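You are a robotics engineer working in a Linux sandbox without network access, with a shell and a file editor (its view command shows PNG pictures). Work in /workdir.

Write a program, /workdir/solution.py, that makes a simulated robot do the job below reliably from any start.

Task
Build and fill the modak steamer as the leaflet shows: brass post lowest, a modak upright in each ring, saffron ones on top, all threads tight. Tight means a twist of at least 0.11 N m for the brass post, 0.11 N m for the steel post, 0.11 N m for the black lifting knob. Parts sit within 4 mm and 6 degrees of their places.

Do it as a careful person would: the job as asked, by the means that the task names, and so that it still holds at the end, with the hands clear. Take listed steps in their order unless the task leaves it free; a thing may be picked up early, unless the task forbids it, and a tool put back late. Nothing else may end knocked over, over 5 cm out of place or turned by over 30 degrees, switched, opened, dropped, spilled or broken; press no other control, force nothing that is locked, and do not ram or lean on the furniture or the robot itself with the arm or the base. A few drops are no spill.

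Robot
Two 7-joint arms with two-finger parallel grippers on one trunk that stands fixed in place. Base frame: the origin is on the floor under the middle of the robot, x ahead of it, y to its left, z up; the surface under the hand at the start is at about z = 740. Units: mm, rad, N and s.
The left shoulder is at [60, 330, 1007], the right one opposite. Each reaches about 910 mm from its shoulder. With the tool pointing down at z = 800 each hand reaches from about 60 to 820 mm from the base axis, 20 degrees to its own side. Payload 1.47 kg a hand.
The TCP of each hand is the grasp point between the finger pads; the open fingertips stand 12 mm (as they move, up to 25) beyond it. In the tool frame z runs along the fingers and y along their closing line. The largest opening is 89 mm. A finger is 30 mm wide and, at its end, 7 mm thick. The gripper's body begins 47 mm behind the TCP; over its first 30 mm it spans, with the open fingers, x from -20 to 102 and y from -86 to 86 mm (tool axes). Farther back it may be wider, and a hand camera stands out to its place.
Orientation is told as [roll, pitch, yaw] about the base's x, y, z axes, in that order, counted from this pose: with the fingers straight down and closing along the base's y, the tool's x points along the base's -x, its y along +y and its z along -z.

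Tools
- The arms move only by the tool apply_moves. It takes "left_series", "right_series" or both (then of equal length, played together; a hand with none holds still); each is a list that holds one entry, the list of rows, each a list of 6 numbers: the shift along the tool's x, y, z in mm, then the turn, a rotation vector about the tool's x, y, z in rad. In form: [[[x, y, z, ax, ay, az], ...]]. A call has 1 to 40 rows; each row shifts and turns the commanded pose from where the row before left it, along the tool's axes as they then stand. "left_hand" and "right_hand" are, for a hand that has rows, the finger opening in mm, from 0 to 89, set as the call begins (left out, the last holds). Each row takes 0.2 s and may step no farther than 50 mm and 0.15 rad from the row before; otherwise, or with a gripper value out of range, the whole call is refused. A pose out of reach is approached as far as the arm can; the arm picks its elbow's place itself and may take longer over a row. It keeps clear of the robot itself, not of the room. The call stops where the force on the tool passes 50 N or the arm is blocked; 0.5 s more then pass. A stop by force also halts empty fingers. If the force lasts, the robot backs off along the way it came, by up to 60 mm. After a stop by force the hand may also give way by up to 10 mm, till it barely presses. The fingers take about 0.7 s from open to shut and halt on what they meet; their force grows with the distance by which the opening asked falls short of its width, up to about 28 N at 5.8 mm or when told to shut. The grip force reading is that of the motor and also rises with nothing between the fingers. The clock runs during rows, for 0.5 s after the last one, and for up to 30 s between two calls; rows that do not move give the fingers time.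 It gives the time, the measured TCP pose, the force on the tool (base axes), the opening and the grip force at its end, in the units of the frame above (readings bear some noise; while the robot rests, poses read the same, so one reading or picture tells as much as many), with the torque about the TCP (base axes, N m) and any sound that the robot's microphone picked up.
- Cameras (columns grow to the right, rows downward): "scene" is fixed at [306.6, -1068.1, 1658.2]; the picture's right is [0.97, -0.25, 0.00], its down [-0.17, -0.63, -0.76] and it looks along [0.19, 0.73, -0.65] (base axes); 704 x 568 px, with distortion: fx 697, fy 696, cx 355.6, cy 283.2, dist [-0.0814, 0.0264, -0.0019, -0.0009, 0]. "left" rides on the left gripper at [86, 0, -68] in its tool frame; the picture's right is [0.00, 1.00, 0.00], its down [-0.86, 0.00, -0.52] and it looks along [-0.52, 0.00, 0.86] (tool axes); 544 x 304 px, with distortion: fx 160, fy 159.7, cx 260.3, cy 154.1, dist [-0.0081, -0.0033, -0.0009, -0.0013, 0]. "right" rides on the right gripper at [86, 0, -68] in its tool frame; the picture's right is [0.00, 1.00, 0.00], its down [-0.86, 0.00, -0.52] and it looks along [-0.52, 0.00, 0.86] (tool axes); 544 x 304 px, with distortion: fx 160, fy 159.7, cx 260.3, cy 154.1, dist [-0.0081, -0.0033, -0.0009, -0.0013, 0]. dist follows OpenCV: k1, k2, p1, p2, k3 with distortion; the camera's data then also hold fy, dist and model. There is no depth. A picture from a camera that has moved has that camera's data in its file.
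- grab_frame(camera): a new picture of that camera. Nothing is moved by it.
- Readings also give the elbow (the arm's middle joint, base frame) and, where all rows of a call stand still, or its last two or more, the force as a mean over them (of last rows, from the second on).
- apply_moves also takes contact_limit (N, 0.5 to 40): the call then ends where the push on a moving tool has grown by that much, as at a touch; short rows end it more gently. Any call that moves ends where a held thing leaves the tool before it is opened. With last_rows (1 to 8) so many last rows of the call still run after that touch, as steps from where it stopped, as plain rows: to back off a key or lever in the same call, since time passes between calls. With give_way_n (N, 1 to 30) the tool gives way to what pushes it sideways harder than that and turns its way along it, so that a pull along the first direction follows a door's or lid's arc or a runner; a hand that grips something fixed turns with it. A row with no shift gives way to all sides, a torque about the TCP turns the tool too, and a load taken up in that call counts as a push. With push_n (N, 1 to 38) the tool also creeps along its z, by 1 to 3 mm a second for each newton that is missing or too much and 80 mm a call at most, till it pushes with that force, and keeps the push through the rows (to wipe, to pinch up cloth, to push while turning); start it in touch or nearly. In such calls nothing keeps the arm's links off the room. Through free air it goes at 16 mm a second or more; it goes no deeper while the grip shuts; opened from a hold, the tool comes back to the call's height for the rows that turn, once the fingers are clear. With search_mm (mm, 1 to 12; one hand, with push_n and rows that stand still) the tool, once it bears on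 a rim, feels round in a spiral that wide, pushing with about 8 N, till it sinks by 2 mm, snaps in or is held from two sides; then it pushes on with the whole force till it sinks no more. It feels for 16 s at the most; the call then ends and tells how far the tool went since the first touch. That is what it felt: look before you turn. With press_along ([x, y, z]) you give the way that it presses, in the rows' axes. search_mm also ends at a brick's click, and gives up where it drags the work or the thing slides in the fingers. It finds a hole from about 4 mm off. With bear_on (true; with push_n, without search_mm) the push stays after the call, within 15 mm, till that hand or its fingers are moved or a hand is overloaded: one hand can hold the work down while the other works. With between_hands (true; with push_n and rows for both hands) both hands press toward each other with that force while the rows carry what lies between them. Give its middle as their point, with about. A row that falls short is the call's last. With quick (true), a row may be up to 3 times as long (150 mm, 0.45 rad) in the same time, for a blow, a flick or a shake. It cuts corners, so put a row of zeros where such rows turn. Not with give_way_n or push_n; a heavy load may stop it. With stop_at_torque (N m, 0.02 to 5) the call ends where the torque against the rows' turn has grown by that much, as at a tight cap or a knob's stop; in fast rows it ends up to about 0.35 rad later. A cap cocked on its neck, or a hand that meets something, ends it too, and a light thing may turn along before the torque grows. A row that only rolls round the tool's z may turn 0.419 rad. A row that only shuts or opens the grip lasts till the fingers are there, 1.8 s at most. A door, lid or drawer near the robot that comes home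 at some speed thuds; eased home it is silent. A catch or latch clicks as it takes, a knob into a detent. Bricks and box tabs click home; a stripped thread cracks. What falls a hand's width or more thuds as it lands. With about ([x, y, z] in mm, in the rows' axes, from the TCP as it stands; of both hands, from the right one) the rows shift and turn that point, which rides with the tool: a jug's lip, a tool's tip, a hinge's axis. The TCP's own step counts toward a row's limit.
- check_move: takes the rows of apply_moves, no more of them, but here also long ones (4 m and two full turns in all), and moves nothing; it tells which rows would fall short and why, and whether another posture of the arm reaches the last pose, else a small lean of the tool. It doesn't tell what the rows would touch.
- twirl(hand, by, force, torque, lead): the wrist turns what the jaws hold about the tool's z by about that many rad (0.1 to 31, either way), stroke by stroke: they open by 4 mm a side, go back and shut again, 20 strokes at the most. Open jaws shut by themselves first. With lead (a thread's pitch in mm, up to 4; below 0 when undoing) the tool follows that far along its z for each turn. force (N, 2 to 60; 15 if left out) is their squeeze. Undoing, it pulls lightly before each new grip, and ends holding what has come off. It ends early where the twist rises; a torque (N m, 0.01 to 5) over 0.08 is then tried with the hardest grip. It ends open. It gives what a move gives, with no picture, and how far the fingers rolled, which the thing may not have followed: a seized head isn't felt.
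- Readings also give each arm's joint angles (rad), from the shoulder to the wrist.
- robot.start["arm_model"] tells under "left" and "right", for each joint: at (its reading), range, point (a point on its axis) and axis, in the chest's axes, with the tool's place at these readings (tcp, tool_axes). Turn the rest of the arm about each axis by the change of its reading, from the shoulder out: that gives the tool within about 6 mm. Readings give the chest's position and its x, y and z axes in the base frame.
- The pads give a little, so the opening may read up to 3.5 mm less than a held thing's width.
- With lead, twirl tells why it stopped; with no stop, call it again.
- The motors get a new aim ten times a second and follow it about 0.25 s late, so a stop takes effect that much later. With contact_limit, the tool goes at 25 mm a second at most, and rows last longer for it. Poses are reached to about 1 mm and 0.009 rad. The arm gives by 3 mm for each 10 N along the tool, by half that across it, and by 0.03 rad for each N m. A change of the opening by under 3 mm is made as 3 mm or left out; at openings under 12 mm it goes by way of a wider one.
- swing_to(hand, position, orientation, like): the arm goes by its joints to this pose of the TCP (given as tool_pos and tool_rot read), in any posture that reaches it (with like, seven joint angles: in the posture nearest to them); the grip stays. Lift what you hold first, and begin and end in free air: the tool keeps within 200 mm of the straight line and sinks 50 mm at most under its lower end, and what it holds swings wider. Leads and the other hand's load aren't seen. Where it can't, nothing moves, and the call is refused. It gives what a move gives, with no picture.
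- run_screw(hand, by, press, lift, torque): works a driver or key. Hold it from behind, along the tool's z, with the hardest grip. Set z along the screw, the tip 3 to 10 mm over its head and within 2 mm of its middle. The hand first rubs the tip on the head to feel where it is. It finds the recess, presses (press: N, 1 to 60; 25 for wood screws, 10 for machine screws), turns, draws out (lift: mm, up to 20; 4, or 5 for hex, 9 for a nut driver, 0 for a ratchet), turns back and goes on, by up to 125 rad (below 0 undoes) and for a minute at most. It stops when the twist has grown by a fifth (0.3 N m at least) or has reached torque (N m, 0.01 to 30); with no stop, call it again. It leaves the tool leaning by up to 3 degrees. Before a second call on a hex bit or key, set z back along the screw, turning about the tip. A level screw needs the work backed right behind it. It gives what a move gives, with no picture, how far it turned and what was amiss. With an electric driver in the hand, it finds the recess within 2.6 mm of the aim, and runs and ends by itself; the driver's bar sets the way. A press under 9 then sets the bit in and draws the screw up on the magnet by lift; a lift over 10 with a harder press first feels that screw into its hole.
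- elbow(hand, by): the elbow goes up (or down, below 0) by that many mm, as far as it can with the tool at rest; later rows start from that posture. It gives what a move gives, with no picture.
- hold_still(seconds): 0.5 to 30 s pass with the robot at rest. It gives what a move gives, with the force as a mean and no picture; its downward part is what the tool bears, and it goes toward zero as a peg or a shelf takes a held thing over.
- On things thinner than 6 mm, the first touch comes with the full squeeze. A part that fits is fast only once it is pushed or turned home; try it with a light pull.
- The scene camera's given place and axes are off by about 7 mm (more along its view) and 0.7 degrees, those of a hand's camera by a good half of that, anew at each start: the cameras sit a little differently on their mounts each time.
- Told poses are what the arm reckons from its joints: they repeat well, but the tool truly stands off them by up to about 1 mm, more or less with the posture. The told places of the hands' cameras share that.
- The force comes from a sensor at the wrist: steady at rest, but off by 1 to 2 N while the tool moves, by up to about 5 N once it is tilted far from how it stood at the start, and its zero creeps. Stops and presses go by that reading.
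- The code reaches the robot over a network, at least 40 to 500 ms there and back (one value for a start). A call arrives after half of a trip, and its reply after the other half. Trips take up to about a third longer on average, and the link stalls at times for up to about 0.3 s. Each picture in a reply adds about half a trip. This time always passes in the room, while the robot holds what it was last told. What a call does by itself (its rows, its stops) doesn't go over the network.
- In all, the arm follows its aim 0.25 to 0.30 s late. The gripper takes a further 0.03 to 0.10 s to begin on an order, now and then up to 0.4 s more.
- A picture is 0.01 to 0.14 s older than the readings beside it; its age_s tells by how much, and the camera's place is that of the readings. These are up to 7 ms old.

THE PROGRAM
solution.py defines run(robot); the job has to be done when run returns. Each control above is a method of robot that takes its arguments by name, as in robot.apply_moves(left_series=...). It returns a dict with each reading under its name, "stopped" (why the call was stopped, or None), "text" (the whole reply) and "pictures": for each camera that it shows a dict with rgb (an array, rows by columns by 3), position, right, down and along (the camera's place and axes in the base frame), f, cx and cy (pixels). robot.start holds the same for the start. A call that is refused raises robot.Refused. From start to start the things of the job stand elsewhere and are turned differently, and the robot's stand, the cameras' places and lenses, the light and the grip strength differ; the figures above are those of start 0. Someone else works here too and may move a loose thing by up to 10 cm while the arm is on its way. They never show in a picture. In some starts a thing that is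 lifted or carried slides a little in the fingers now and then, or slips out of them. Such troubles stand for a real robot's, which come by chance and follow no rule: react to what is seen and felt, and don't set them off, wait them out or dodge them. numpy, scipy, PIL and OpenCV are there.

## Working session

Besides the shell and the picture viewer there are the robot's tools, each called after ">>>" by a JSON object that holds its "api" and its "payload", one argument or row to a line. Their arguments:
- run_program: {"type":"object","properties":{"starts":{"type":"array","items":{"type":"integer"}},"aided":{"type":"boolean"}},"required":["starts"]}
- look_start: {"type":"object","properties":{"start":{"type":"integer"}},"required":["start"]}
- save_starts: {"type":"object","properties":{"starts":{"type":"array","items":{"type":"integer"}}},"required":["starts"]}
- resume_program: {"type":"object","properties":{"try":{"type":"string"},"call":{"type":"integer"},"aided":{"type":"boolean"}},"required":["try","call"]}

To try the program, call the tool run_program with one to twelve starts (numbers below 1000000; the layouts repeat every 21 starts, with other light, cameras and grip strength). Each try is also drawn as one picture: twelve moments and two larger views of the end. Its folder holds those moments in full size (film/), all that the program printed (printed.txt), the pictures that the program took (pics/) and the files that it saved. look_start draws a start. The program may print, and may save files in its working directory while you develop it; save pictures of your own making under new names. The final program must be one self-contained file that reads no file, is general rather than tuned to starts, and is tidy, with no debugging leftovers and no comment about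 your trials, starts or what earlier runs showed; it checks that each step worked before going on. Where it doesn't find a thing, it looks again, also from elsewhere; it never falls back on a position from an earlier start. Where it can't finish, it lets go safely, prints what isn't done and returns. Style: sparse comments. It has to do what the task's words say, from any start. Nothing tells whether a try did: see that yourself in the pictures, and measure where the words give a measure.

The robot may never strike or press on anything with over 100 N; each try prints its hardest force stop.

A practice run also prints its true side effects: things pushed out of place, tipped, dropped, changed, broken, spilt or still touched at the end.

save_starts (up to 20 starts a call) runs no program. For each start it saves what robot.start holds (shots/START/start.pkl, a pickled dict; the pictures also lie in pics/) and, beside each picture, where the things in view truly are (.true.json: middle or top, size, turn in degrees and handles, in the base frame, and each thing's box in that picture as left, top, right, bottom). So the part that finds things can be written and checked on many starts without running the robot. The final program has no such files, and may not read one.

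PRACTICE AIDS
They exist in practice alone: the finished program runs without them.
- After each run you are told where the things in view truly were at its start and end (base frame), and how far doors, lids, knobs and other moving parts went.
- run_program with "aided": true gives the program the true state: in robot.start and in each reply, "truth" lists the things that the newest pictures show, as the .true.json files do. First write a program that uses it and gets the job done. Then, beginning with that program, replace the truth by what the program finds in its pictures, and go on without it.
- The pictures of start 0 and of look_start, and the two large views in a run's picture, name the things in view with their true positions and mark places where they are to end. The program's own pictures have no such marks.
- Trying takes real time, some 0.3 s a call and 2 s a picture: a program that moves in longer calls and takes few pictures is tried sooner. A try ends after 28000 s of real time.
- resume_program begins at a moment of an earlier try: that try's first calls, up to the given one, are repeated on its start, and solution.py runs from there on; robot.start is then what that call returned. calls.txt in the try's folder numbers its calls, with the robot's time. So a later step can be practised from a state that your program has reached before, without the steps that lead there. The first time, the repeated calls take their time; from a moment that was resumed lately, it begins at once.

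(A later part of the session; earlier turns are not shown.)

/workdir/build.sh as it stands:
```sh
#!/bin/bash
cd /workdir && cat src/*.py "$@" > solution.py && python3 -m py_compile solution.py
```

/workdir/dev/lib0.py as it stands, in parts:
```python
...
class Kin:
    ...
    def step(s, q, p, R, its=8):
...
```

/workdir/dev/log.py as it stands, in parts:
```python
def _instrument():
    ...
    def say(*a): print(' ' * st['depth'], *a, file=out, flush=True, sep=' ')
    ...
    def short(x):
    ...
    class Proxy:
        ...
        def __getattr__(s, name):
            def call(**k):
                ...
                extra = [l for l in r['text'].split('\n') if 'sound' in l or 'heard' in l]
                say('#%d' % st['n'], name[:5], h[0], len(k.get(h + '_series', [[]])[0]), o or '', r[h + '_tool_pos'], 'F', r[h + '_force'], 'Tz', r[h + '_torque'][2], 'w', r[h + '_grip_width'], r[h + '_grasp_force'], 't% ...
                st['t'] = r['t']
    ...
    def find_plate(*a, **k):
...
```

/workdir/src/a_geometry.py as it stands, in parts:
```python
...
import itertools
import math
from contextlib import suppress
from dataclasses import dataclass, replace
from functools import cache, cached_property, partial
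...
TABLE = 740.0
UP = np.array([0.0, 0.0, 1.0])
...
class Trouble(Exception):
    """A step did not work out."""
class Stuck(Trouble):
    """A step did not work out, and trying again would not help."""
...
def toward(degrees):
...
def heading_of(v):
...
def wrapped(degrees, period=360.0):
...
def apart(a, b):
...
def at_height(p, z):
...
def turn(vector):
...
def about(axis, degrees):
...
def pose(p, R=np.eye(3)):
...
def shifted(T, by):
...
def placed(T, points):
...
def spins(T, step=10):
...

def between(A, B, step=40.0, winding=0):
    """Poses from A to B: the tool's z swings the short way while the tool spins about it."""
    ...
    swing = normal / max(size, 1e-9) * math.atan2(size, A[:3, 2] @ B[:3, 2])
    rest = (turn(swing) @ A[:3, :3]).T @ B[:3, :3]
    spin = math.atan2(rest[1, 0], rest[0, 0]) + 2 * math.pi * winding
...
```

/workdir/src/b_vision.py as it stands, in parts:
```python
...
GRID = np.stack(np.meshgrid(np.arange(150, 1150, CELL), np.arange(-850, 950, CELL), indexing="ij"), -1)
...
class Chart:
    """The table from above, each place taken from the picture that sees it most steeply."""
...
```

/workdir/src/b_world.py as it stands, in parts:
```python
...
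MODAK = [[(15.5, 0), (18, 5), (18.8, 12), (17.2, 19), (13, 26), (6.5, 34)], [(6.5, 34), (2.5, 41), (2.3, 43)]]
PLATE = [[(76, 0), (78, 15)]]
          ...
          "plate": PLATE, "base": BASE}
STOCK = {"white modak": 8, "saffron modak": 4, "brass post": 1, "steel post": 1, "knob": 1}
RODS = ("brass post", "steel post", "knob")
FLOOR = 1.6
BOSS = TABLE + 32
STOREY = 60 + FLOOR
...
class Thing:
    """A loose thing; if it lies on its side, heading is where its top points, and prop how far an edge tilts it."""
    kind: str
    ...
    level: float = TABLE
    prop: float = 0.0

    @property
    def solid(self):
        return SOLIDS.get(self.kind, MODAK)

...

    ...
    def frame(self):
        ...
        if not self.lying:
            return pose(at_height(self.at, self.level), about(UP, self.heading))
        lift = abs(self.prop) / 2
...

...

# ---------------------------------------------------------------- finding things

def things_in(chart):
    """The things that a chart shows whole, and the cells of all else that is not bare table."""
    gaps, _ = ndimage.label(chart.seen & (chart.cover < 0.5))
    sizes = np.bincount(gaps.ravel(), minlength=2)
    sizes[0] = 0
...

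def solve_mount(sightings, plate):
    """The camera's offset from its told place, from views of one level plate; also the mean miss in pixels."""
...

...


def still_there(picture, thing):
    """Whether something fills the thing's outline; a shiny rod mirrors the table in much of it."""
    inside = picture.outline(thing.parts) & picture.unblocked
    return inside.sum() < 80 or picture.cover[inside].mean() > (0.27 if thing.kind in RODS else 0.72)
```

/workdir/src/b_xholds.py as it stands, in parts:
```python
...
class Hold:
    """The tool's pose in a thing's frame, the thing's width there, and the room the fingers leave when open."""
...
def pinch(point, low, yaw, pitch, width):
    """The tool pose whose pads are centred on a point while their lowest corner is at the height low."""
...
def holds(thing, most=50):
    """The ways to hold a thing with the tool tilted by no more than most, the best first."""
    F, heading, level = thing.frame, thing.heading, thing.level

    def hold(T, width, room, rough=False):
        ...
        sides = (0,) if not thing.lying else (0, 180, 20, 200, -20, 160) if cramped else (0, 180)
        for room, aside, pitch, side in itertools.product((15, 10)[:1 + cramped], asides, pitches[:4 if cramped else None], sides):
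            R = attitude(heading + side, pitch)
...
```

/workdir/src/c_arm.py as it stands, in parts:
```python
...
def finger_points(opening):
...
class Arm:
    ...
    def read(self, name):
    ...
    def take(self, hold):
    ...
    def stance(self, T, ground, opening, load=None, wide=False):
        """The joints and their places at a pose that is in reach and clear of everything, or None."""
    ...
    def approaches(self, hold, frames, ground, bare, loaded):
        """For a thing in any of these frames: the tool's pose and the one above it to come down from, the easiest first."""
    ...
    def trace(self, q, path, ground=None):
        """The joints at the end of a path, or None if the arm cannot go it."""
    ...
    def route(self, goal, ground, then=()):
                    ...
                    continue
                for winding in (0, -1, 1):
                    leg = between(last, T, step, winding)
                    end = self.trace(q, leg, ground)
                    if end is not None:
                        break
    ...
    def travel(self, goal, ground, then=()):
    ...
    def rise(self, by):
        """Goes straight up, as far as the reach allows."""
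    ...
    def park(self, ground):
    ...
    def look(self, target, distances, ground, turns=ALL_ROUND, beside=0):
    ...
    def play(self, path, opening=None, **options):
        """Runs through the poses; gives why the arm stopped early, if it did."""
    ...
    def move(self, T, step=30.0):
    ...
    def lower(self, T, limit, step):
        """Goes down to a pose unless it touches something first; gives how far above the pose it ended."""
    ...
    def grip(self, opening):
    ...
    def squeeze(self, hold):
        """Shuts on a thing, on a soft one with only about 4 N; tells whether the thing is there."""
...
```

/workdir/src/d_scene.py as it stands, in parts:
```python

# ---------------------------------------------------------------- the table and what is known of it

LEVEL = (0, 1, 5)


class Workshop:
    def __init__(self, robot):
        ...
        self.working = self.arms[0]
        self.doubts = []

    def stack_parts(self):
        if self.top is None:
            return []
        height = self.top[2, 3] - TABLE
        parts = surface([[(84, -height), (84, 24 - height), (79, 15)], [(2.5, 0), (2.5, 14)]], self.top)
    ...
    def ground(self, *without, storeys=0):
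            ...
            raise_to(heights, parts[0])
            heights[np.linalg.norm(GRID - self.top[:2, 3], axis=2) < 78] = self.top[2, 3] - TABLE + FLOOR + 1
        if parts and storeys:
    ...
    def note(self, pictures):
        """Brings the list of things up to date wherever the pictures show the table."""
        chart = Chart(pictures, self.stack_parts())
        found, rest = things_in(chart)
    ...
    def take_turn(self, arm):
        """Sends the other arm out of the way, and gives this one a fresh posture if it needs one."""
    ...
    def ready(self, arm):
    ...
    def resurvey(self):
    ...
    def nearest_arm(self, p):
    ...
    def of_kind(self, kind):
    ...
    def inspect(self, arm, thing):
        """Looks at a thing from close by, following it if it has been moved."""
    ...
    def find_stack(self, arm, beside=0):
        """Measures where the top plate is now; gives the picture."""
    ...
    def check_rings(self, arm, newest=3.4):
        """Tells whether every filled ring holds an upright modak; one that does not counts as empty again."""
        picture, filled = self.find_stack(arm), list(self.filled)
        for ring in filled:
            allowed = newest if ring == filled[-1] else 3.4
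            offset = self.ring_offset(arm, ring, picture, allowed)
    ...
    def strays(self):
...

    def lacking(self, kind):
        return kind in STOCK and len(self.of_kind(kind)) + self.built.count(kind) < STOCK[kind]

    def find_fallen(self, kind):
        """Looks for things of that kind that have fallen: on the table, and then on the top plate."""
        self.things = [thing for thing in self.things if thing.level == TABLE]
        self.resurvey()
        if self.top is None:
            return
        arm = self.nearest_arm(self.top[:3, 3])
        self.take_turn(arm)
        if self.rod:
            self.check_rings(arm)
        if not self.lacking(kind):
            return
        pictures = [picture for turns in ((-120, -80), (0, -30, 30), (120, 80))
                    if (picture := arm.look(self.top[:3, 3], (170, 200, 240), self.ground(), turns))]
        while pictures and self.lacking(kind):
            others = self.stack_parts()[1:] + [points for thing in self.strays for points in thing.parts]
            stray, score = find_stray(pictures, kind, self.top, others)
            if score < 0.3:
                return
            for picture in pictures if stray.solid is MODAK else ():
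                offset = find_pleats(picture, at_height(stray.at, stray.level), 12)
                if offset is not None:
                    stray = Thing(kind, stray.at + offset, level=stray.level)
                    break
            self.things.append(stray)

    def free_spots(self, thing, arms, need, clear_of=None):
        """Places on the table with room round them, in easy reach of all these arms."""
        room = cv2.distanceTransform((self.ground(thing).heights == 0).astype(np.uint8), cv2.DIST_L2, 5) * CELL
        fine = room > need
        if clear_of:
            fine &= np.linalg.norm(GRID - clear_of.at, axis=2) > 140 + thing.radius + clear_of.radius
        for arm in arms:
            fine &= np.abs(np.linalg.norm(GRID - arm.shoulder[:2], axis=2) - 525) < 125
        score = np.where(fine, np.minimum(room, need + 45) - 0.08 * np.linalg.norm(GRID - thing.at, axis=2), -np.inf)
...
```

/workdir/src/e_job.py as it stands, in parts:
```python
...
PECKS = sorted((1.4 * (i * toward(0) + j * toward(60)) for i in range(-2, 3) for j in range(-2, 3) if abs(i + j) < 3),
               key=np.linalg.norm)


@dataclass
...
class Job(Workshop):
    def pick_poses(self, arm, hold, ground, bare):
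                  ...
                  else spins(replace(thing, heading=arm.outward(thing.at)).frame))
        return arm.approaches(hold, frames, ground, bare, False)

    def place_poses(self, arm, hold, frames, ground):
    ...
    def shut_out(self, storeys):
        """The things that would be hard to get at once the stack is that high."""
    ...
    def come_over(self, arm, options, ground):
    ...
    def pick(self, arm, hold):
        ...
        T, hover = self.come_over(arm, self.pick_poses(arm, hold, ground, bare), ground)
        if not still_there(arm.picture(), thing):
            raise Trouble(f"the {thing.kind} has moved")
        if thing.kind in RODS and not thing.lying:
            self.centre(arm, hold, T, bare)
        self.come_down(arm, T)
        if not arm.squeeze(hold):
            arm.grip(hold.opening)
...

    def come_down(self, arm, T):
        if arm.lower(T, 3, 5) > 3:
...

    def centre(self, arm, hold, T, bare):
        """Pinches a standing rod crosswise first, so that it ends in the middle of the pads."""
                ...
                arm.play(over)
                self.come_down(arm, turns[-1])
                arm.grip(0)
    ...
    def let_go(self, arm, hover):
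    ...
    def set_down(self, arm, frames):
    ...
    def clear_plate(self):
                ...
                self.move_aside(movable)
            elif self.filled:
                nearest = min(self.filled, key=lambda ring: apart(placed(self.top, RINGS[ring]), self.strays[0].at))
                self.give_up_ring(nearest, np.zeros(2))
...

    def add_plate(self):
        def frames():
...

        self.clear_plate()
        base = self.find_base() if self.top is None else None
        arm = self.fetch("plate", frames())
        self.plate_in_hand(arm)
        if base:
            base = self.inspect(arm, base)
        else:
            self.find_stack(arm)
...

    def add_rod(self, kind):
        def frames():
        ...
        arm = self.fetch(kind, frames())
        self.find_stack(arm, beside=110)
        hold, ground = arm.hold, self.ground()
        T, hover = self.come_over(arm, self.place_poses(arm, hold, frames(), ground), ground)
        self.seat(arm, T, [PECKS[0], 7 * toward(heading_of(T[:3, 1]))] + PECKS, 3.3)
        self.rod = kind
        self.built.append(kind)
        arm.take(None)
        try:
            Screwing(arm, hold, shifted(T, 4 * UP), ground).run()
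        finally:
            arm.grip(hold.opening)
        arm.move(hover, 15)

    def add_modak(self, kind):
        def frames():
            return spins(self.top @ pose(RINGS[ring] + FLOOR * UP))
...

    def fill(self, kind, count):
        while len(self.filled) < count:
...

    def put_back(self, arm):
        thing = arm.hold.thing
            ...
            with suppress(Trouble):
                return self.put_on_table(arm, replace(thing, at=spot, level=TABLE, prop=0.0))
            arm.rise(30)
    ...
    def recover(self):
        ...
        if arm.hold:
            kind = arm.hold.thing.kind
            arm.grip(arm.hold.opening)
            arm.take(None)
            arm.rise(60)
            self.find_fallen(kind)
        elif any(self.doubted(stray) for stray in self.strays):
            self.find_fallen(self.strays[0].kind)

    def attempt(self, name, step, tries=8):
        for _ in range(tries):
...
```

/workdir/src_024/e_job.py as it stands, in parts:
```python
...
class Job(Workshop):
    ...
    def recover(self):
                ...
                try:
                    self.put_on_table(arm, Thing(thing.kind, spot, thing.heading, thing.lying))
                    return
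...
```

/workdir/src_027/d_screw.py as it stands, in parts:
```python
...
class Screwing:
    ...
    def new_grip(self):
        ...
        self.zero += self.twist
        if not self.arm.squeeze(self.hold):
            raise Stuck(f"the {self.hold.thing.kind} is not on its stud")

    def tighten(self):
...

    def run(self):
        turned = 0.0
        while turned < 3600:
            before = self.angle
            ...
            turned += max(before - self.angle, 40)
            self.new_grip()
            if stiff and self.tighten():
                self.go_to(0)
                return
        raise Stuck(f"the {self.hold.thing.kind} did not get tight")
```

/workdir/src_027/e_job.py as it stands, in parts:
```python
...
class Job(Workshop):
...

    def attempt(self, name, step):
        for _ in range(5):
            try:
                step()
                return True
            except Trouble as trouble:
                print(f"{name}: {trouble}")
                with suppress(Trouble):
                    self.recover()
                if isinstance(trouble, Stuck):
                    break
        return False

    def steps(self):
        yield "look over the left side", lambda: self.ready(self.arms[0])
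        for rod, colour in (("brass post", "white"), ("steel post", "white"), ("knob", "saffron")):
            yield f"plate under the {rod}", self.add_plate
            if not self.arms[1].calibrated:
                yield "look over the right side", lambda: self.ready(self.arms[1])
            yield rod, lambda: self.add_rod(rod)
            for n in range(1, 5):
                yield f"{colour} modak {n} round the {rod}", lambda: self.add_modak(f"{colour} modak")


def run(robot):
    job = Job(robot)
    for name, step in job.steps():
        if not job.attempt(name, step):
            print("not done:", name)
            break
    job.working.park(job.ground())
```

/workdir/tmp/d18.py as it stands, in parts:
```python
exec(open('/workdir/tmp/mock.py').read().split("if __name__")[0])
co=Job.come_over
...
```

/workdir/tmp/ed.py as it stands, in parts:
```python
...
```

View /workdir/tmp/o.png

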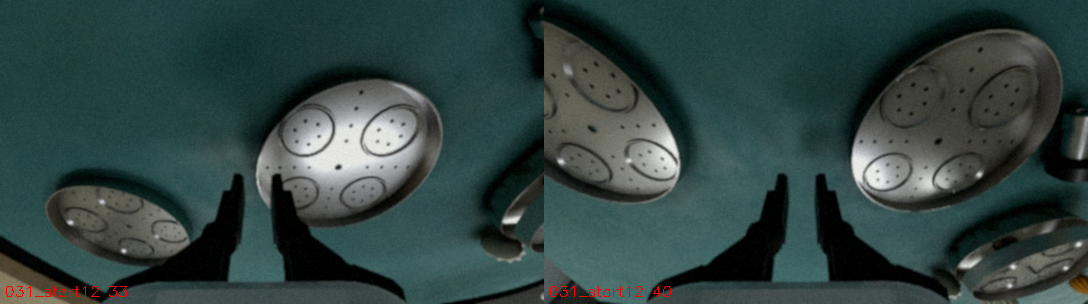

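```bash
cd /workdir && cp -r src src_031 && cat > tmp/p1.py <<'E'
exec(open('/workdir/tmp/ed.py').read())
sub(A,"import math\n","import math\nfrom collections import Counter\n")
# parts
sub(W,'''STOCK = {"white modak": 8, "saffron modak": 4, "brass post": 1, "steel post": 1, "knob": 1}
RODS = ("brass post", "steel post", "knob")
''','''RODS = ("brass post", "steel post", "knob")
ORDER = [kind for rod, colour in zip(RODS, ("white", "white", "saffron")) for kind in ["plate", rod] + 4 * [f"{colour} modak"]]
''')
sub(W,'''    """A loose thing; if it lies on its side, heading is where its top points, and prop how far an edge tilts it."""''',
'''    """A loose thing. On its side, its top points to heading and is raised by prop; else lean is a turn off the vertical."""''')
sub(W,'''    prop: float = 0.0

''','''    prop: float = 0.0
    lean: tuple = (0.0, 0.0, 0.0)

''')
sub(W,"return pose(at_height(self.at, self.level), about(UP, self.heading))","return pose(at_height(self.at, self.level), turn(self.lean) @ about(UP, self.heading))")
sub(W,'''def solve_mount(''','''def askew(at, highest):
    """Poses that a plate may have taken on where it came down."""
    leans = [np.eye(3)] + [about(toward(a), tilt) for tilt, step in ((12, 45), (24, 30), (36, 30)) for a in range(0, 360, step)]
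    return [pose(at_height(at, z), R) for z in np.arange(TABLE, highest, 12) for R in leans]


def solve_mount(''')
sub(W,'''    """Whether something fills the thing's outline; a shiny rod mirrors the table in much of it."""
''','''    """Whether a plate's holes are in place, or something fills the outline; a shiny rod mirrors the table in much of it."""
    if thing.solid is PLATE:
        return find_plate(picture, [thing.frame], [0], 6, ()) is not None
''') if 0 else None
sub(W,'''    """Whether something fills the thing's outline; a shiny rod mirrors the table in much of it."""
''','''    """Whether a plate's holes are in place, or something fills the outline; a shiny rod mirrors the table in much of it."""
    if thing.solid is PLATE:
        found = find_plate(picture, [thing.frame], [0], 6, LEVEL)
        return bool(found) and len(found[1]) >= 12
''')
sub(D,'''LEVEL = (0, 1, 5)


''','')
sub(D,"# ---------------------------------------------------------------- the table and what is known of it\n\n","# ---------------------------------------------------------------- the table and what is known of it\n\n")
sub(W,'''# ---------------------------------------------------------------- finding things

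''','''# ---------------------------------------------------------------- finding things

LEVEL = (0, 1, 5)  # how a level plate is free to move: along x and y, and about z


''')
# holds
sub(H,"    F, heading, level = thing.frame, thing.heading, thing.level\n","    F, heading, level = replace(thing, lean=(0, 0, 0)).frame, thing.heading, thing.level\n")
sub(H,'''        for room, aside, pitch, side in itertools.product((15, 10)[:1 + cramped], asides, pitches[:4 if cramped else None], sides):''',
'''        rooms = (15,) if not cramped else (15, 10) if thing.lying else (10,)
        for room, aside, pitch, side in itertools.product(rooms, asides, pitches[:4 if cramped else None], sides):''')
# arm
sub(C,'''                for winding in (0, -1, 1):
                    leg = between(last, T, step, winding)
                    end = self.trace(q, leg, ground)
''','''                rising = not path and np.allclose(T[:2], last[:2], atol=0.01) and T[2, 3] > last[2, 3]
                for winding in (0,) if rising else (0, -1, 1):
                    leg = between(last, T, step, winding)
                    end = self.trace(q, leg, None if rising else ground)
''')
# scene
sub(D,"        self.doubts = []\n","        self.doubts, self.bumps = [], []\n")
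sub(D,"axis=2) < 78] =","axis=2) < 76.5] =")
sub(D,"chart = Chart(pictures, self.stack_parts())","chart = Chart(pictures, self.stack_parts() + [points for stray in self.strays for points in stray.parts])")
span(D,"    def lacking(self, kind):","        if self.top is None:\n            return\n        arm = self.nearest_arm(self.top",'''    def lacking(self, kind):
        return len(self.of_kind(kind)) + self.built.count(kind) < ORDER.count(kind)

    def look_for_plate(self, at):
        """Lists a plate near that place as a stray if it lies askew or on top of something."""
        arm = self.nearest_arm(at)
        self.take_turn(arm)
        level = TABLE if self.top is None or apart(at, self.top[:3, 3]) > 200 else self.top[2, 3]
        picture = arm.look(at_height(at, level + 40), (230, 270, 310), self.ground())
        found = picture and find_plate(picture, askew(at, level + 85), range(0, 180, 3), 80)
        if not found or len(found[1]) < 18:
            return
        F = found[0]
        closer = arm.look(F[:3, 3], (170, 200, 240), self.ground())
        F = (closer and find_plate(closer, [F], (0, -2, 2), 8) or found)[0]
        if self.top is not None and np.linalg.norm(F[:3, 3] - self.top[:3, 3]) < 12:
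            return
        if F[2, 3] < TABLE + 3 and any(apart(plate.at, F[:3, 3]) < 12 for plate in self.of_kind("plate")):
            return
        mistaken = self.of_kind("plate") + self.of_kind("base") * (self.top is not None or len(self.of_kind("base")) > 1)
        self.things = [thing for thing in self.things if thing not in mistaken or apart(thing.at, F[:3, 3]) > 30]
        self.scenery &= np.linalg.norm(GRID - F[:2, 3], axis=2) > 115
        lean = swing_between(UP, F[:3, 2])
        self.things.append(Thing("plate", F[:2, 3], heading_of((turn(-lean) @ F[:3, :3])[:, 0]),
                                 level=max(F[2, 3], TABLE + 0.1), lean=tuple(lean)))

    def find_fallen(self, kind, lost_at=None):
        """Looks for things of that kind that have fallen: on the table, and then on top of other things."""
        self.things = [thing for thing in self.things if thing.level == TABLE]
        self.resurvey()
        if kind == "plate":
            stacks = [base.at for base in self.of_kind("base")] if self.top is None else [self.top[:2, 3]]
            for at in [lost_at] * (lost_at is not None) + stacks + [at for doubted, at in self.doubts if doubted == kind]:
                if not self.strays and (at is lost_at or self.lacking(kind) or all(map(self.doubted, self.of_kind(kind)))):
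                    self.look_for_plate(at)
            return
''')
span(A,"def between(A, B","    rest = (turn(swing)",'''def swing_between(a, b):
    """The rotation vector that takes one direction to another by the short way."""
    normal = np.cross(a, b)
    size = np.linalg.norm(normal)
    return normal / max(size, 1e-9) * math.atan2(size, a @ b)


def between(A, B, step=40.0, winding=0):
    """Poses from A to B: the tool's z swings the short way while the tool spins about it."""
    swing = swing_between(A[:3, 2], B[:3, 2])
''')
# job
sub(J,'''        return arm.approaches(hold, frames, ground, bare, False)
''','''        return [(T, hover) for T, hover in arm.approaches(hold, frames, ground, bare, False)
                if all(np.abs(placed(T, finger_points(hold.opening)) - fingers).max() > 3 for fingers in self.bumps)]
''')
sub(J,'''            self.centre(arm, hold, T, bare)
        self.come_down(arm, T)
''','''            self.centre(arm, hold, T, bare)
        self.come_down(arm, hold, T)
''')
span(J,"    def come_down(self, arm, T):","    def centre(",'''    def come_down(self, arm, hold, T):
        if arm.lower(T, 3, 1.5 if hold.thing.level > TABLE else 5) > 3:
            self.doubts.append((hold.thing.kind, hold.thing.at))
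            self.bumps.append(placed(T, finger_points(hold.opening)))
            raise Trouble("the fingers met something")

''')
sub(J,"self.come_down(arm, turns[-1])","self.come_down(arm, hold, turns[-1])")
sub(J,'''        if not still_there(arm.picture(), thing):
''','''        if not still_there(arm.picture(), thing):
            self.doubts += [(thing.kind, thing.at)] * (thing.level > TABLE)
''')
sub(J,"            elif self.filled:\n","            elif self.filled and self.strays[0].solid is MODAK:\n")
span(J,"    def add_plate(self):","    def add_rod(",'''    def seated(self, plate):
        """Whether a plate lies level over the stud, and an upper one with its rings over those below."""
        F = plate.frame
        if self.top is None:
            return F[2, 2] > 0.997 and abs(F[2, 3] - BOSS) < 4
        return (F[2, 2] > 0.997 and np.linalg.norm(F[:3, 3] - self.top[:3, 3] - STOREY * UP) < 6
                and abs(wrapped(plate.heading - heading_of(self.top[:3, 0]) - AHEAD, 90)) < 8)

    def bring_plate(self):
        def frames():
            return spins(pose(at_height(base.at, BOSS)) if base else self.top @ pose(STOREY * UP, about(UP, AHEAD)), 90)

        base = self.find_base() if self.top is None else None
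        arm = self.fetch("plate", frames())
        self.plate_in_hand(arm)
        if base:
            base = self.inspect(arm, base)
        else:
            self.find_stack(arm)
        ground = self.ground()
        T, hover = self.come_over(arm, self.place_poses(arm, arm.hold, frames(), ground), ground)
        goal = T @ np.linalg.inv(arm.hold.grip)
        self.plate_in_hand(arm)
        arm.move(shifted(goal @ arm.hold.grip, hover[:3, 3] - T[:3, 3]))
        self.seat(arm, goal @ arm.hold.grip, PECKS, 7)
        if self.plate_in_hand(arm)[2, 3] > goal[2, 3] + 6:
            raise Trouble("the plate rests on the stud")
        self.let_go(arm, hover)
        self.look_for_plate(goal[:2, 3], arm)

    def add_plate(self):
        storey = self.built.count("plate") + 1
        if not self.strays:
            if storey > 1:
                self.look_ahead(storey)
            self.bring_plate()
        plate = next((stray for stray in self.strays if stray.kind == "plate" and self.seated(stray)), None)
        if plate is None:
            self.clear_plate()
            self.find_fallen(self.built[-1] if self.built else "plate")
            raise Trouble("the plate did not come to sit over the stud")
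        self.things = [thing for thing in self.things if thing is not plate and thing.kind != "base"]
        self.top = Thing("plate", plate.at, plate.heading, level=BOSS + (storey - 1) * STOREY).frame
        self.rod, self.filled = None, []
        self.built.append("plate")

''')
sub(D,'''    def look_for_plate(self, at):''','''    def look_for_plate(self, at, arm=None):''')
sub(D,'''        arm = self.nearest_arm(at)
        self.take_turn(arm)
        level =''','''        arm = arm or self.nearest_arm(at)
        self.take_turn(arm)
        level =''')
sub(J,"               key=np.linalg.norm)\n","               key=np.linalg.norm)\nAHEAD = 8  # tightening a rod drags an upper plate round by about this much\n")
sub(J,'''        self.clear_plate()
        arm = self.fetch(kind, frames())
        self.find_stack(arm, beside=110)
''','''        self.clear_plate()
        if kind == RODS[0]:
            self.ready(self.arms[1])
            self.look_ahead(1)
        arm = self.fetch(kind, frames())
        self.find_stack(arm, beside=110)
''')
sub(J,'''        self.find_stack(arm)
        self.set_down(arm, frames())
''','''        self.find_stack(arm, beside=110)
        self.set_down(arm, frames())
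''')
span(J,"    def fill(self, kind, count):","    def put_back(",'')
sub(J,"replace(thing, at=spot, level=TABLE, prop=0.0)","Thing(thing.kind, spot, thing.heading, thing.lying)")
sub(J,'''            kind = arm.hold.thing.kind
            arm.grip(arm.hold.opening)
            arm.take(None)
            arm.rise(60)
            self.find_fallen(kind)
''','''            kind, at = arm.hold.thing.kind, (arm.tool @ np.linalg.inv(arm.hold.grip))[:2, 3]
            arm.grip(arm.hold.opening)
            arm.take(None)
            arm.rise(60)
            self.find_fallen(kind, at)
''')
span(J,"    def attempt(self, name, step",None,'''    def attempt(self, name, step):
        try:
            step()
            return True
        except Stuck:
            raise
        except Trouble as trouble:
            print(f"{name}: {trouble}")
            with suppress(Trouble):
                self.recover()
            return False

    def look_ahead(self, storeys):
        tried = []
        for _ in range(10):
            thing = next((thing for thing in self.shut_out(storeys) if sum(apart(at, thing.at) < 15 for at in tried) < 2), None)
            if thing is None:
                return
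            tried.append(thing.at)
            self.attempt(f"moving the {thing.kind} clear of the stack", partial(self.move_aside, thing))

    def add(self, kind):
        if not self.arms[0].calibrated:
            self.ready(self.arms[0])
        if kind == "plate":
            self.add_plate()
        elif kind in RODS:
            self.add_rod(kind)
        else:
            self.add_modak(kind)

    def work(self):
        """Adds the next part of the leaflet's order till all are there, or one has failed too often."""
        failures = Counter()
        while (step := len(self.built)) < len(ORDER) and failures[step] < 10:
            failures[step] += not self.attempt(ORDER[step], partial(self.add, ORDER[step]))

    def finish(self):
        arm = self.working
        with suppress(Trouble):
            if arm.holding:
                self.put_back(arm)
            arm.grip(max(arm.opening, 20))
            arm.take(None)
            arm.park(self.ground())


def run(robot):
    job = Job(robot)
    try:
        job.work()
    except Exception as error:
        print(f"gave up: {error!r}")
    job.finish()
    left = ORDER[len(job.built):]
    print("not done: " + ", ".join(left) if left else "the steamer is built and filled")
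''')
sub(J,'''        self.rod = kind
        self.built.append(kind)
        arm.take(None)
        try:
            Screwing(arm, hold, shifted(T, 4 * UP), ground).run()
        finally:
            arm.grip(hold.opening)
        arm.move(hover, 15)
''','''        self.rod = kind
        arm.take(None)
        try:
            Screwing(arm, hold, shifted(T, 4 * UP), ground).run()
        except Trouble as trouble:
            raise Stuck(trouble) from trouble
        finally:
            arm.grip(hold.opening)
            arm.rise(hover[2, 3] - T[2, 3] + 10)
        self.built.append(kind)
''')
E
python3 tmp/p1.py && ./build.sh dev/log.py && cat tmp/mock.py | head -120; cat tmp/smoke.py
```

```text
import sys; sys.path.insert(0,'/workdir/tmp')
exec(open("/workdir/tmp/off.py").read())
import copy
class Mock:
    class Refused(Exception): pass
    def __init__(s,n):
        s.start=Fake(n).start; s.state={k:v for k,v in s.start.items() if k not in('pictures','arm_model')}; s.state['stopped']=None
        s.kin={h:Arm(s,h) for h in('left','right')}; s.calls=0; s.pics=0; s.rows=0
    def put(s,h,T,q):
        s.state[h+'_tool_pos']=T[:3,3].copy(); s.state[h+'_tool_rot']=Rotation.from_matrix(T[:3,:3]@DOWN.T).as_euler('xyz'); s.state[h+'_joint angles']=q
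    def apply_moves(s,**k):
        h='left' if 'left_series' in k else 'right'; a=s.kin[h]; a.reading=s.state; T=a.tool; q=a.joints; s.calls+=1
        rows=k[h+'_series'][0]; assert 1<=len(rows)<=40
        for r in rows:
            assert np.linalg.norm(r[:3])<=50 and np.linalg.norm(r[3:])<=0.15,r
            T=T@pose(r[:3],turn(r[3:])); st=a.follow(q,T,30); s.rows+=1
            if st is None: print('   !! out of reach',h,T[:3,3])
            else:
                q=st[0]
                if np.linalg.norm(st[1][5]-a.shoulder)>648: print('   !! stretch',h,T[:3,3])
        s.put(h,T,q); s.state['stopped']='torque' if 'stop_at_torque' in k else None
        if h+'_hand' in k: s.state[h+'_grip_width']=k[h+'_hand']; s.state[h+'_torque']=[0,0,-.2 if k[h+'_hand']<1 else 0]
        return dict(s.state)
    def swing_to(s,hand,position,orientation,like):
        s.put(hand,pose(position,Rotation.from_euler('xyz',orientation).as_matrix()@DOWN),np.array(like)); return dict(s.state)
def layout(n,seed):
    rng=np.random.default_rng(seed); allt={}
    for f in glob.glob(f'/workdir/shots/{n}/pics/*.true.json'):
        t=json.load(open(f)); t=t if isinstance(t,list) else t.get('things',t)
        for x in t: allt[(x['name'],tuple(x['centre']))]=x
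    th=[Thing(nm.replace('steamer ',''),np.array(c[:2]),float(x['yaw'])) for (nm,c),x in allt.items()]
    need=[(k,c-sum(t.kind==k for t in th)) for k,c in(('white modak',8),('saffron modak',4),('plate',3))]
    for k in [k for k,c in need for _ in range(c)]+list(RODS):
        while True:
            t=Thing(k,np.array([rng.uniform(400,840),rng.uniform(-450,150) if k!='plate' else rng.uniform(100,600)]),rng.uniform(-180,180),k in RODS)
            if all(apart(t.at,o.at)>t.radius+o.radius+12 for o in th) and min(apart(t.at,(60,y)) for y in(330,-330))<835: th.append(t); break
    return th
def trial(n,seed,verbose=False):
    r=Mock(n); j=Job(r); j.things=layout(n,seed); log=[]
    j.scenery=(GRID[...,0]<270)|(GRID[...,1]<-600)|(GRID[...,1]>800)|(GRID[...,0]>1040)|((GRID[...,0]>890)&(np.abs(GRID[...,1]+100)<210))
    for a in j.arms: a.calibrated=True
    def pic(a): r.pics+=1; return True
    Arm.picture=pic; Job.note=lambda s,p:None; Job.measure=lambda s,p,t:t; Job.plate_in_hand=lambda *a:np.eye(4); Job.resurvey=lambda s:None
    if 1: Job.ring_offset=lambda s,*a:np.zeros(2); Screwing.tighten=lambda s:True
    if hasattr(Job,'check_height'): Job.check_height=lambda s,*a:None
    globals()['still_there']=lambda *a:True; globals()['find_plate']=lambda p,g,*a,**k:(g[0],HOLES,None)
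    def sq(a,h):
        a.grip(h.width if h.soft else 0); return True
    Arm.squeeze=sq; Arm.holding=property(lambda a:a.hold is not None)
    pk=Job.pick; ma=Job.move_aside
    def aside(t,c=None): log.append('[room' if c else '[ahead'); ma(j,t,c); log.append(']')
    j.move_aside=aside
    def pick(arm,hold):
        pk(j,arm,hold); log.append('%s%s%d'%(arm.side[0].upper(),(hold.thing.kind[:2] if hold.thing.solid is not MODAK else '')+('_' if hold.thing.lying else '')+('e' if hold.width>60 else '')+('r' if hold.rough else ''),round(math.degrees(math.acos(min(1,-arm.tool[2,2]))))))
    j.pick=pick; t0=time.time()
    for name,step in j.steps():
        for k in range(3):
            try: step(); log.append('|'); break
            except Trouble as e: log.append(f'<{name}: {e}>'); j.recover()
        else: log.append('FAILED'); break
    print(n,seed,' '.join(log).replace(' | ','|'),'calls',r.calls,'pics',r.pics,'rows',r.rows,'%.0fs'%(time.time()-t0),flush=True)
if __name__=='__main__':
    seed=int(sys.argv[1])
    for n in sys.argv[2:]: trial(int(n),seed+int(n))
import sys,os; sys.path.insert(0,'/workdir/tmp'); os.chdir('/tmp')
from fake import Fake
ns={'__name__':'solution'}; import types; m=types.ModuleType('solution'); sys.modules['solution']=m
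exec(compile(open('/workdir/solution.py').read(),'solution.py','exec'),m.__dict__)
class R:
    start=Fake(0).start
    class Refused(Exception): pass
    def __getattr__(s,n):
        def f(**k): raise R.Refused('no '+n)
        return f
m.run(R())
```

```bash
cd /workdir && cat > tmp/p2.py <<'E'
exec(open('/workdir/tmp/ed.py').read())
span(J,"        self.rod = kind\n        arm.take(None)\n","    def add_modak(",'''        arm.take(None)
        try:
            fast = Screwing(arm, hold, shifted(T, 4 * UP), ground).run()
        finally:
            arm.grip(hold.opening)
            arm.rise(hover[2, 3] - T[2, 3] + 10)
        if not fast:
            self.find_fallen(kind)
            raise Trouble(f"the {kind} has come off the stud")
        self.rod = kind
        self.built.append(kind)

''')
sub(S,'''        if not self.arm.squeeze(self.hold):
            raise Stuck(f"the {self.hold.thing.kind} is not on its stud")
''','''        return self.arm.squeeze(self.hold)
''')
sub(S,'''    def run(self):
        turned''','''    def run(self):
        """Gives True once the rod is tight, False if the fingers no longer find it."""
        turned''')
sub(S,'''            self.new_grip()
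            if stiff and self.tighten():
                self.go_to(0)
                return
''','''            if not self.new_grip():
                return False
            if stiff and self.tighten():
                self.go_to(0)
                return True
''')
s=open('/workdir/tmp/mock.py').read()
a=s.index("    for name,step in j.steps():"); b=s.index("    print(n,seed")
s=s[:a]+'''    def lfp(at,arm=None):
        F=j.working.last; j.things.append(Thing('plate',F[:2,3],heading_of(F[:3,0]),level=F[2,3]+3))
    j.look_for_plate=lfp; lg=j.let_go
    def let_go(arm,hover): arm.last=arm.aim@np.linalg.inv(arm.hold.grip); lg(arm,hover)
    j.let_go=let_go; fails=0
    while len(j.built)<18 and fails<3:
        try: j.add(ORDER[len(j.built)]); log.append('|'); fails=0
        except Trouble as e: log.append(f'<{len(j.built)}: {e}>'); j.recover(); fails+=1
    if fails: log.append('FAILED')
'''+s[b:]
open('/workdir/tmp/mock.py','w').write(s)
E
python3 tmp/p2.py && ./build.sh dev/log.py && python3 tmp/smoke.py 2>&1 | tail -5; export OMP_NUM_THREADS=1; (timeout 560 python3 tmp/mock.py 100 0 1 2 3 4 5 6 7 8 9 10 > tmp/m1.txt 2>&1 & timeout 560 python3 tmp/mock.py 100 11 12 13 14 15 16 17 18 19 20 > tmp/m2.txt 2>&1; wait); cat tmp/m1.txt tmp/m2.txt | cut -c1-330
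```

```text
plate: no apply_moves
plate: no apply_moves
plate: no apply_moves
not done: plate, brass post, wmodak, wmodak, wmodak, wmodak, plate, st
calls 21 pics 0 t 0
0 100 Lpl0|Lbr_0 Lbr_42 Lbr0|R8|R0|R0|R0|Lpl0|Rst_0 Rst_42 Rst0|R0|R0|R8|R8|Lpl0|Lkn_0 Lkn_36 Rkn0|R0|R0|R0|R0 | calls 373 pics 86 rows 3090 30s
1 101 Lpl0|Lbr_42 Lbr0|R29|L0|R15|R8|Lpl0|Rst_0 Rst_42 Lst0|R29|R22|R22 L0|R42 L0|Lpl0|Rkn_36 Lkn8|L15|L15|L0|L8 | calls 379 pics 86 rows 3189 26s
2 102 Lpl0|Lbr_48 Lbr0|L0|L0|L0|R0|[ahead Lkn_e29 ] Lpl0|Rst_42 Lst0|L8|R8|R29|R15|Lpl0|Lkn_36 Lkn0|L0|L8|L15|R8 | calls 351 pics 81 rows 3052 21s
3 103 Lpl0|Lbr_42 Lbr0|R8|R0|R0|R0|Lpl0|Rst_0 Rst_42 Rst0|R8|R0|R8|R8|Lpl9|Rkn_36 Lkn0|L0|L8|R8|R0 | calls 344 pics 79 rows 2855 22s
4 104 Lpl0|Rbr_0 Rbr_42 Lbr0|L0|L0|L0|R0|[ahead Lkn_29 ] Lpl0|Rst_42 Lst0|L8|R8|R15|R15|Lpl0|Lkn_36 Lkn0|L8|L0|L8|L0 | calls 357 pics 82 rows 2941 22s
5 105 Lpl0|Rbr_42 Rbr0|R0|R0|R0|R0|Lpl0|Lst_15 Lst_48 Lst0|R0|R0|R0|R15|Lpl0|Lkn_36 Rkn0|R0|R15|R0|R0 | calls 348 pics 80 rows 3009 22s
6 106 Lpl0|Rbr_42 Rbr0|R0|R0|R0|R0|Lpl0|Rst_42 Rst0|R0|R0|R8|R22|Lpl0|Rkn_36 Rkn0|R8|R0|R0|R0 | calls 333 pics 76 rows 2775 16s
7 107 Lpl0|Rbr_0 Rbr_48 Rbr0|L0|L0|R0|R0|Lpl0|Rst_42 Rst0|R8|R15|L22|R29|Lpl0|Rkn_36 Rkn0|L0|L0|L0|L0 | calls 347 pics 79 rows 3056 20s
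8 108 Lpl0|Rbr_15 Rbr_42 Rbr0|L0|L0|L0|L0|Lpl0|Rst_0 Rst_42 Lst0|R15|R0|R15|R15|Lpl7|Rkn_0 Rkn_36 Lkn0|L8|L8|L0|R0 | calls 372 pics 85 rows 3009 28s
9 109 Lpl0|Lbr_0 Rbr_42 Lbr0|L0|L0|L0|L0|Lpl0|Lst_22 Lst_42 Lst0|L22|L0|L8|R22|Lpl0|Rkn_36 Lkn0|L8|L0|L0|L22 | calls 360 pics 83 rows 3173 29s
10 110 Lpl0|Rbr_42 Lbr0|L0|L15|L0|L0|Lpl0|Rst_0 Rst_48 Lst0|L0|R8|R29|R22|Lpl0|Rkn_8 Rkn_36 Lkn0|L0|L0|L0|R8 | calls 363 pics 82 rows 3025 25s
11 111 Lpl0|Rbr_42 Lbr0|L0|L0|L0|L0|[ahead Lst_0 ] Lpl0|Lst_42 Lst0|L0|L0|R22|L15|Lpl0|Rkn_36 Lkn0|R22|L8|L15|R22 | calls 350 pics 80 rows 2979 21s
12 112 Lpl0|Rbr_42 Rbr0|R0|R0|R0|R0|[ahead Lkn_22 ] Lpl0|Rst_0 Rst_42 Rst0|R8|R0|R0|R8|Lpl0|Lkn_36 Lkn0|R8|R0|R0|R0 | calls 357 pics 82 rows 2960 22s
13 113 Lpl0|Rbr_42 Rbr0|L0|L0|L0|L0|Lpl0|Lst_42 Lst0|L0|L0|R15|R8|Lpl0|Rkn_0 Rkn_36 Lkn0|L0|L0|L15|R42 R0 | calls 366 pics 83 rows 3134 24s
14 114 Lpl0|Rbr_0 Rbr_42 Lbr0|L0|L0|L0|L0|Lpl0|Rst_42 Lst0|L15|R8|R29|R29|Lpl0|Rkn_0 Rkn_36 Lkn0|L0|L0|L29|R8 | calls 361 pics 82 rows 3057 26s
15 115 Lpl0|Rbr_42 Lbr0|L0|L8|L0|L0|Lpl0|Rst_42 Lst0|L0|L8|L15|R8|Lpl0|Rkn_36 Lkn0|L0|L8|L15|L0 | calls 335 pics 76 rows 2909 17s
16 116 Lpl0|Rbr_15 Rbr_42 Rbr0|R0|R0|R0|R0|Lpl0|Rst_42 Rst0|L0|L8|R0|R22|[ahead Lkn_15 ] Lpl0|Lkn_36 Lkn0|L0|L0|L0|R0 | calls 357 pics 82 rows 3009 21s
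17 117 Lpl0|Rbr_8 Rbr_42 Lbr0|L8|L0|R0|R0|Lpl0|Rst_0 Rst_42 Lst0|L8|R0|L15|R22|Lpl0|Lkn_36 Lkn8|R22|L15|R0 L0|R8 | calls 382 pics 86 rows 3202 30s
18 118 Lpl0|Lbr_e22 Lbr_42 Lbr0|L0|R0|R0|R0|Lpl0|Rst_42 Rst0|R15|R0|R15|R29|Lpl0|Lkn_36 Lkn0|L0|R8|R0|R0 | calls 347 pics 80 rows 2946 21s
19 119 Lpl0|Lbr_48 Lbr0|L0|R0|R0|R0|Lpl0|Lst_42 Lst0|R8|R0|R0|R15|Lpl0|Rkn_36 Rkn0|L0|L0|R0|R0 | calls 336 pics 77 rows 2863 16s
20 120 Lpl0|Rbr_8 Rbr_48 Rbr0|R0|R0|R0|R0|[ahead L15 ] [ahead Rst_15 ] Lpl0|Rst_42 Rst0|R8|R0|R0|R0|Lpl0|Rkn_0 Rkn_36 Rkn0|R0|R0|R0|R0 | calls 383 pics 88 rows 3248 26s
```

```bash
cd /workdir && cat > dev/e15.py <<'E'


def _inject():
    rng = np.random.default_rng(); done = []
    def drop(job, arm, p, tag):
        ground = job.ground(); hold = arm.hold
        for z in range(0, 200, 10):
            for F in spins(pose(p + z * UP), 20):
                T = F @ hold.grip
                if arm.stance(T, ground, arm.opening, arm.load, True) and arm.travel(T, ground):
                    arm.grip(30); raise Trouble('DROP %s z%d' % (tag, F[2, 3]))
    ph = Job.plate_in_hand
    def pih(self, arm):
        r = ph(self, arm); k = (len(self.built), sum(d == len(self.built) for d in done))
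        if k in ((0, 0), (0, 1), (6, 0), (6, 1)) and arm.hold.thing.level == TABLE:
            done.append(k[0])
            if k == (0, 0):
                t = min((t for t in self.things if t.solid is MODAK and t.kind != 'other'), key=lambda t: abs(apart(t.at, arm.shoulder) - 520) + rng.uniform(0, 60))
                drop(self, arm, at_height(t.at, 810) + rng.uniform(20, 60) * toward(rng.uniform(0, 360)), 'modak')
            c = at_height(self.of_kind('base')[0].at, 800) if self.top is None else self.top[:3, 3] + 90 * UP
            drop(self, arm, c + rng.uniform(5, 45) * toward(rng.uniform(0, 360)), 'stack')
        return r
    Job.plate_in_hand = pih
    def high(self):
        arm = self.arms[0]
        for low, width in ((20, 33.5), (24, 29), (28, 23.5)):
            t = min((t for t in self.things if 'modak' in t.kind), key=lambda t: abs(apart(t.at, arm.shoulder) - 520) - min(apart(t.at, o.at) - o.radius for o in self.things if o is not t))
            def go():
                m = self.inspect(arm, t); F = m.frame
                hold = Hold(m, np.linalg.inv(F) @ pinch(placed(F, 30 * UP), TABLE + low, 0, 0, width), width, 48 - width)
                self.pick(arm, hold); arm.rise(20); arm.play([arm.aim] * 10); arm.picture()
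                print('high', low, arm.holding, arm.read('grip_width'), arm.read('grasp_force'))
                self.put_on_table(arm, Thing(m.kind, m.at))
            self.attempt('high', go)
    add = Job.add
    def add2(self, kind):
        if len(self.built) >= 7: raise Stuck('enough')
        if not self.arms[0].calibrated:
            self.ready(self.arms[0])
            if rng.random() < 0.6: high(self)
        add(self, kind)
    Job.add = add2
    lf = Job.look_for_plate
    def lf2(self, *a):
        say('> look_for_plate', a[0]); lf(self, *a); say('  strays', [(short(s), round(s.level, 1), np.degrees(s.lean).round()) for s in self.strays])
    Job.look_for_plate = lf2


_inject()
E
./build.sh dev/log.py dev/e15.py
```

```text
(no output)
```

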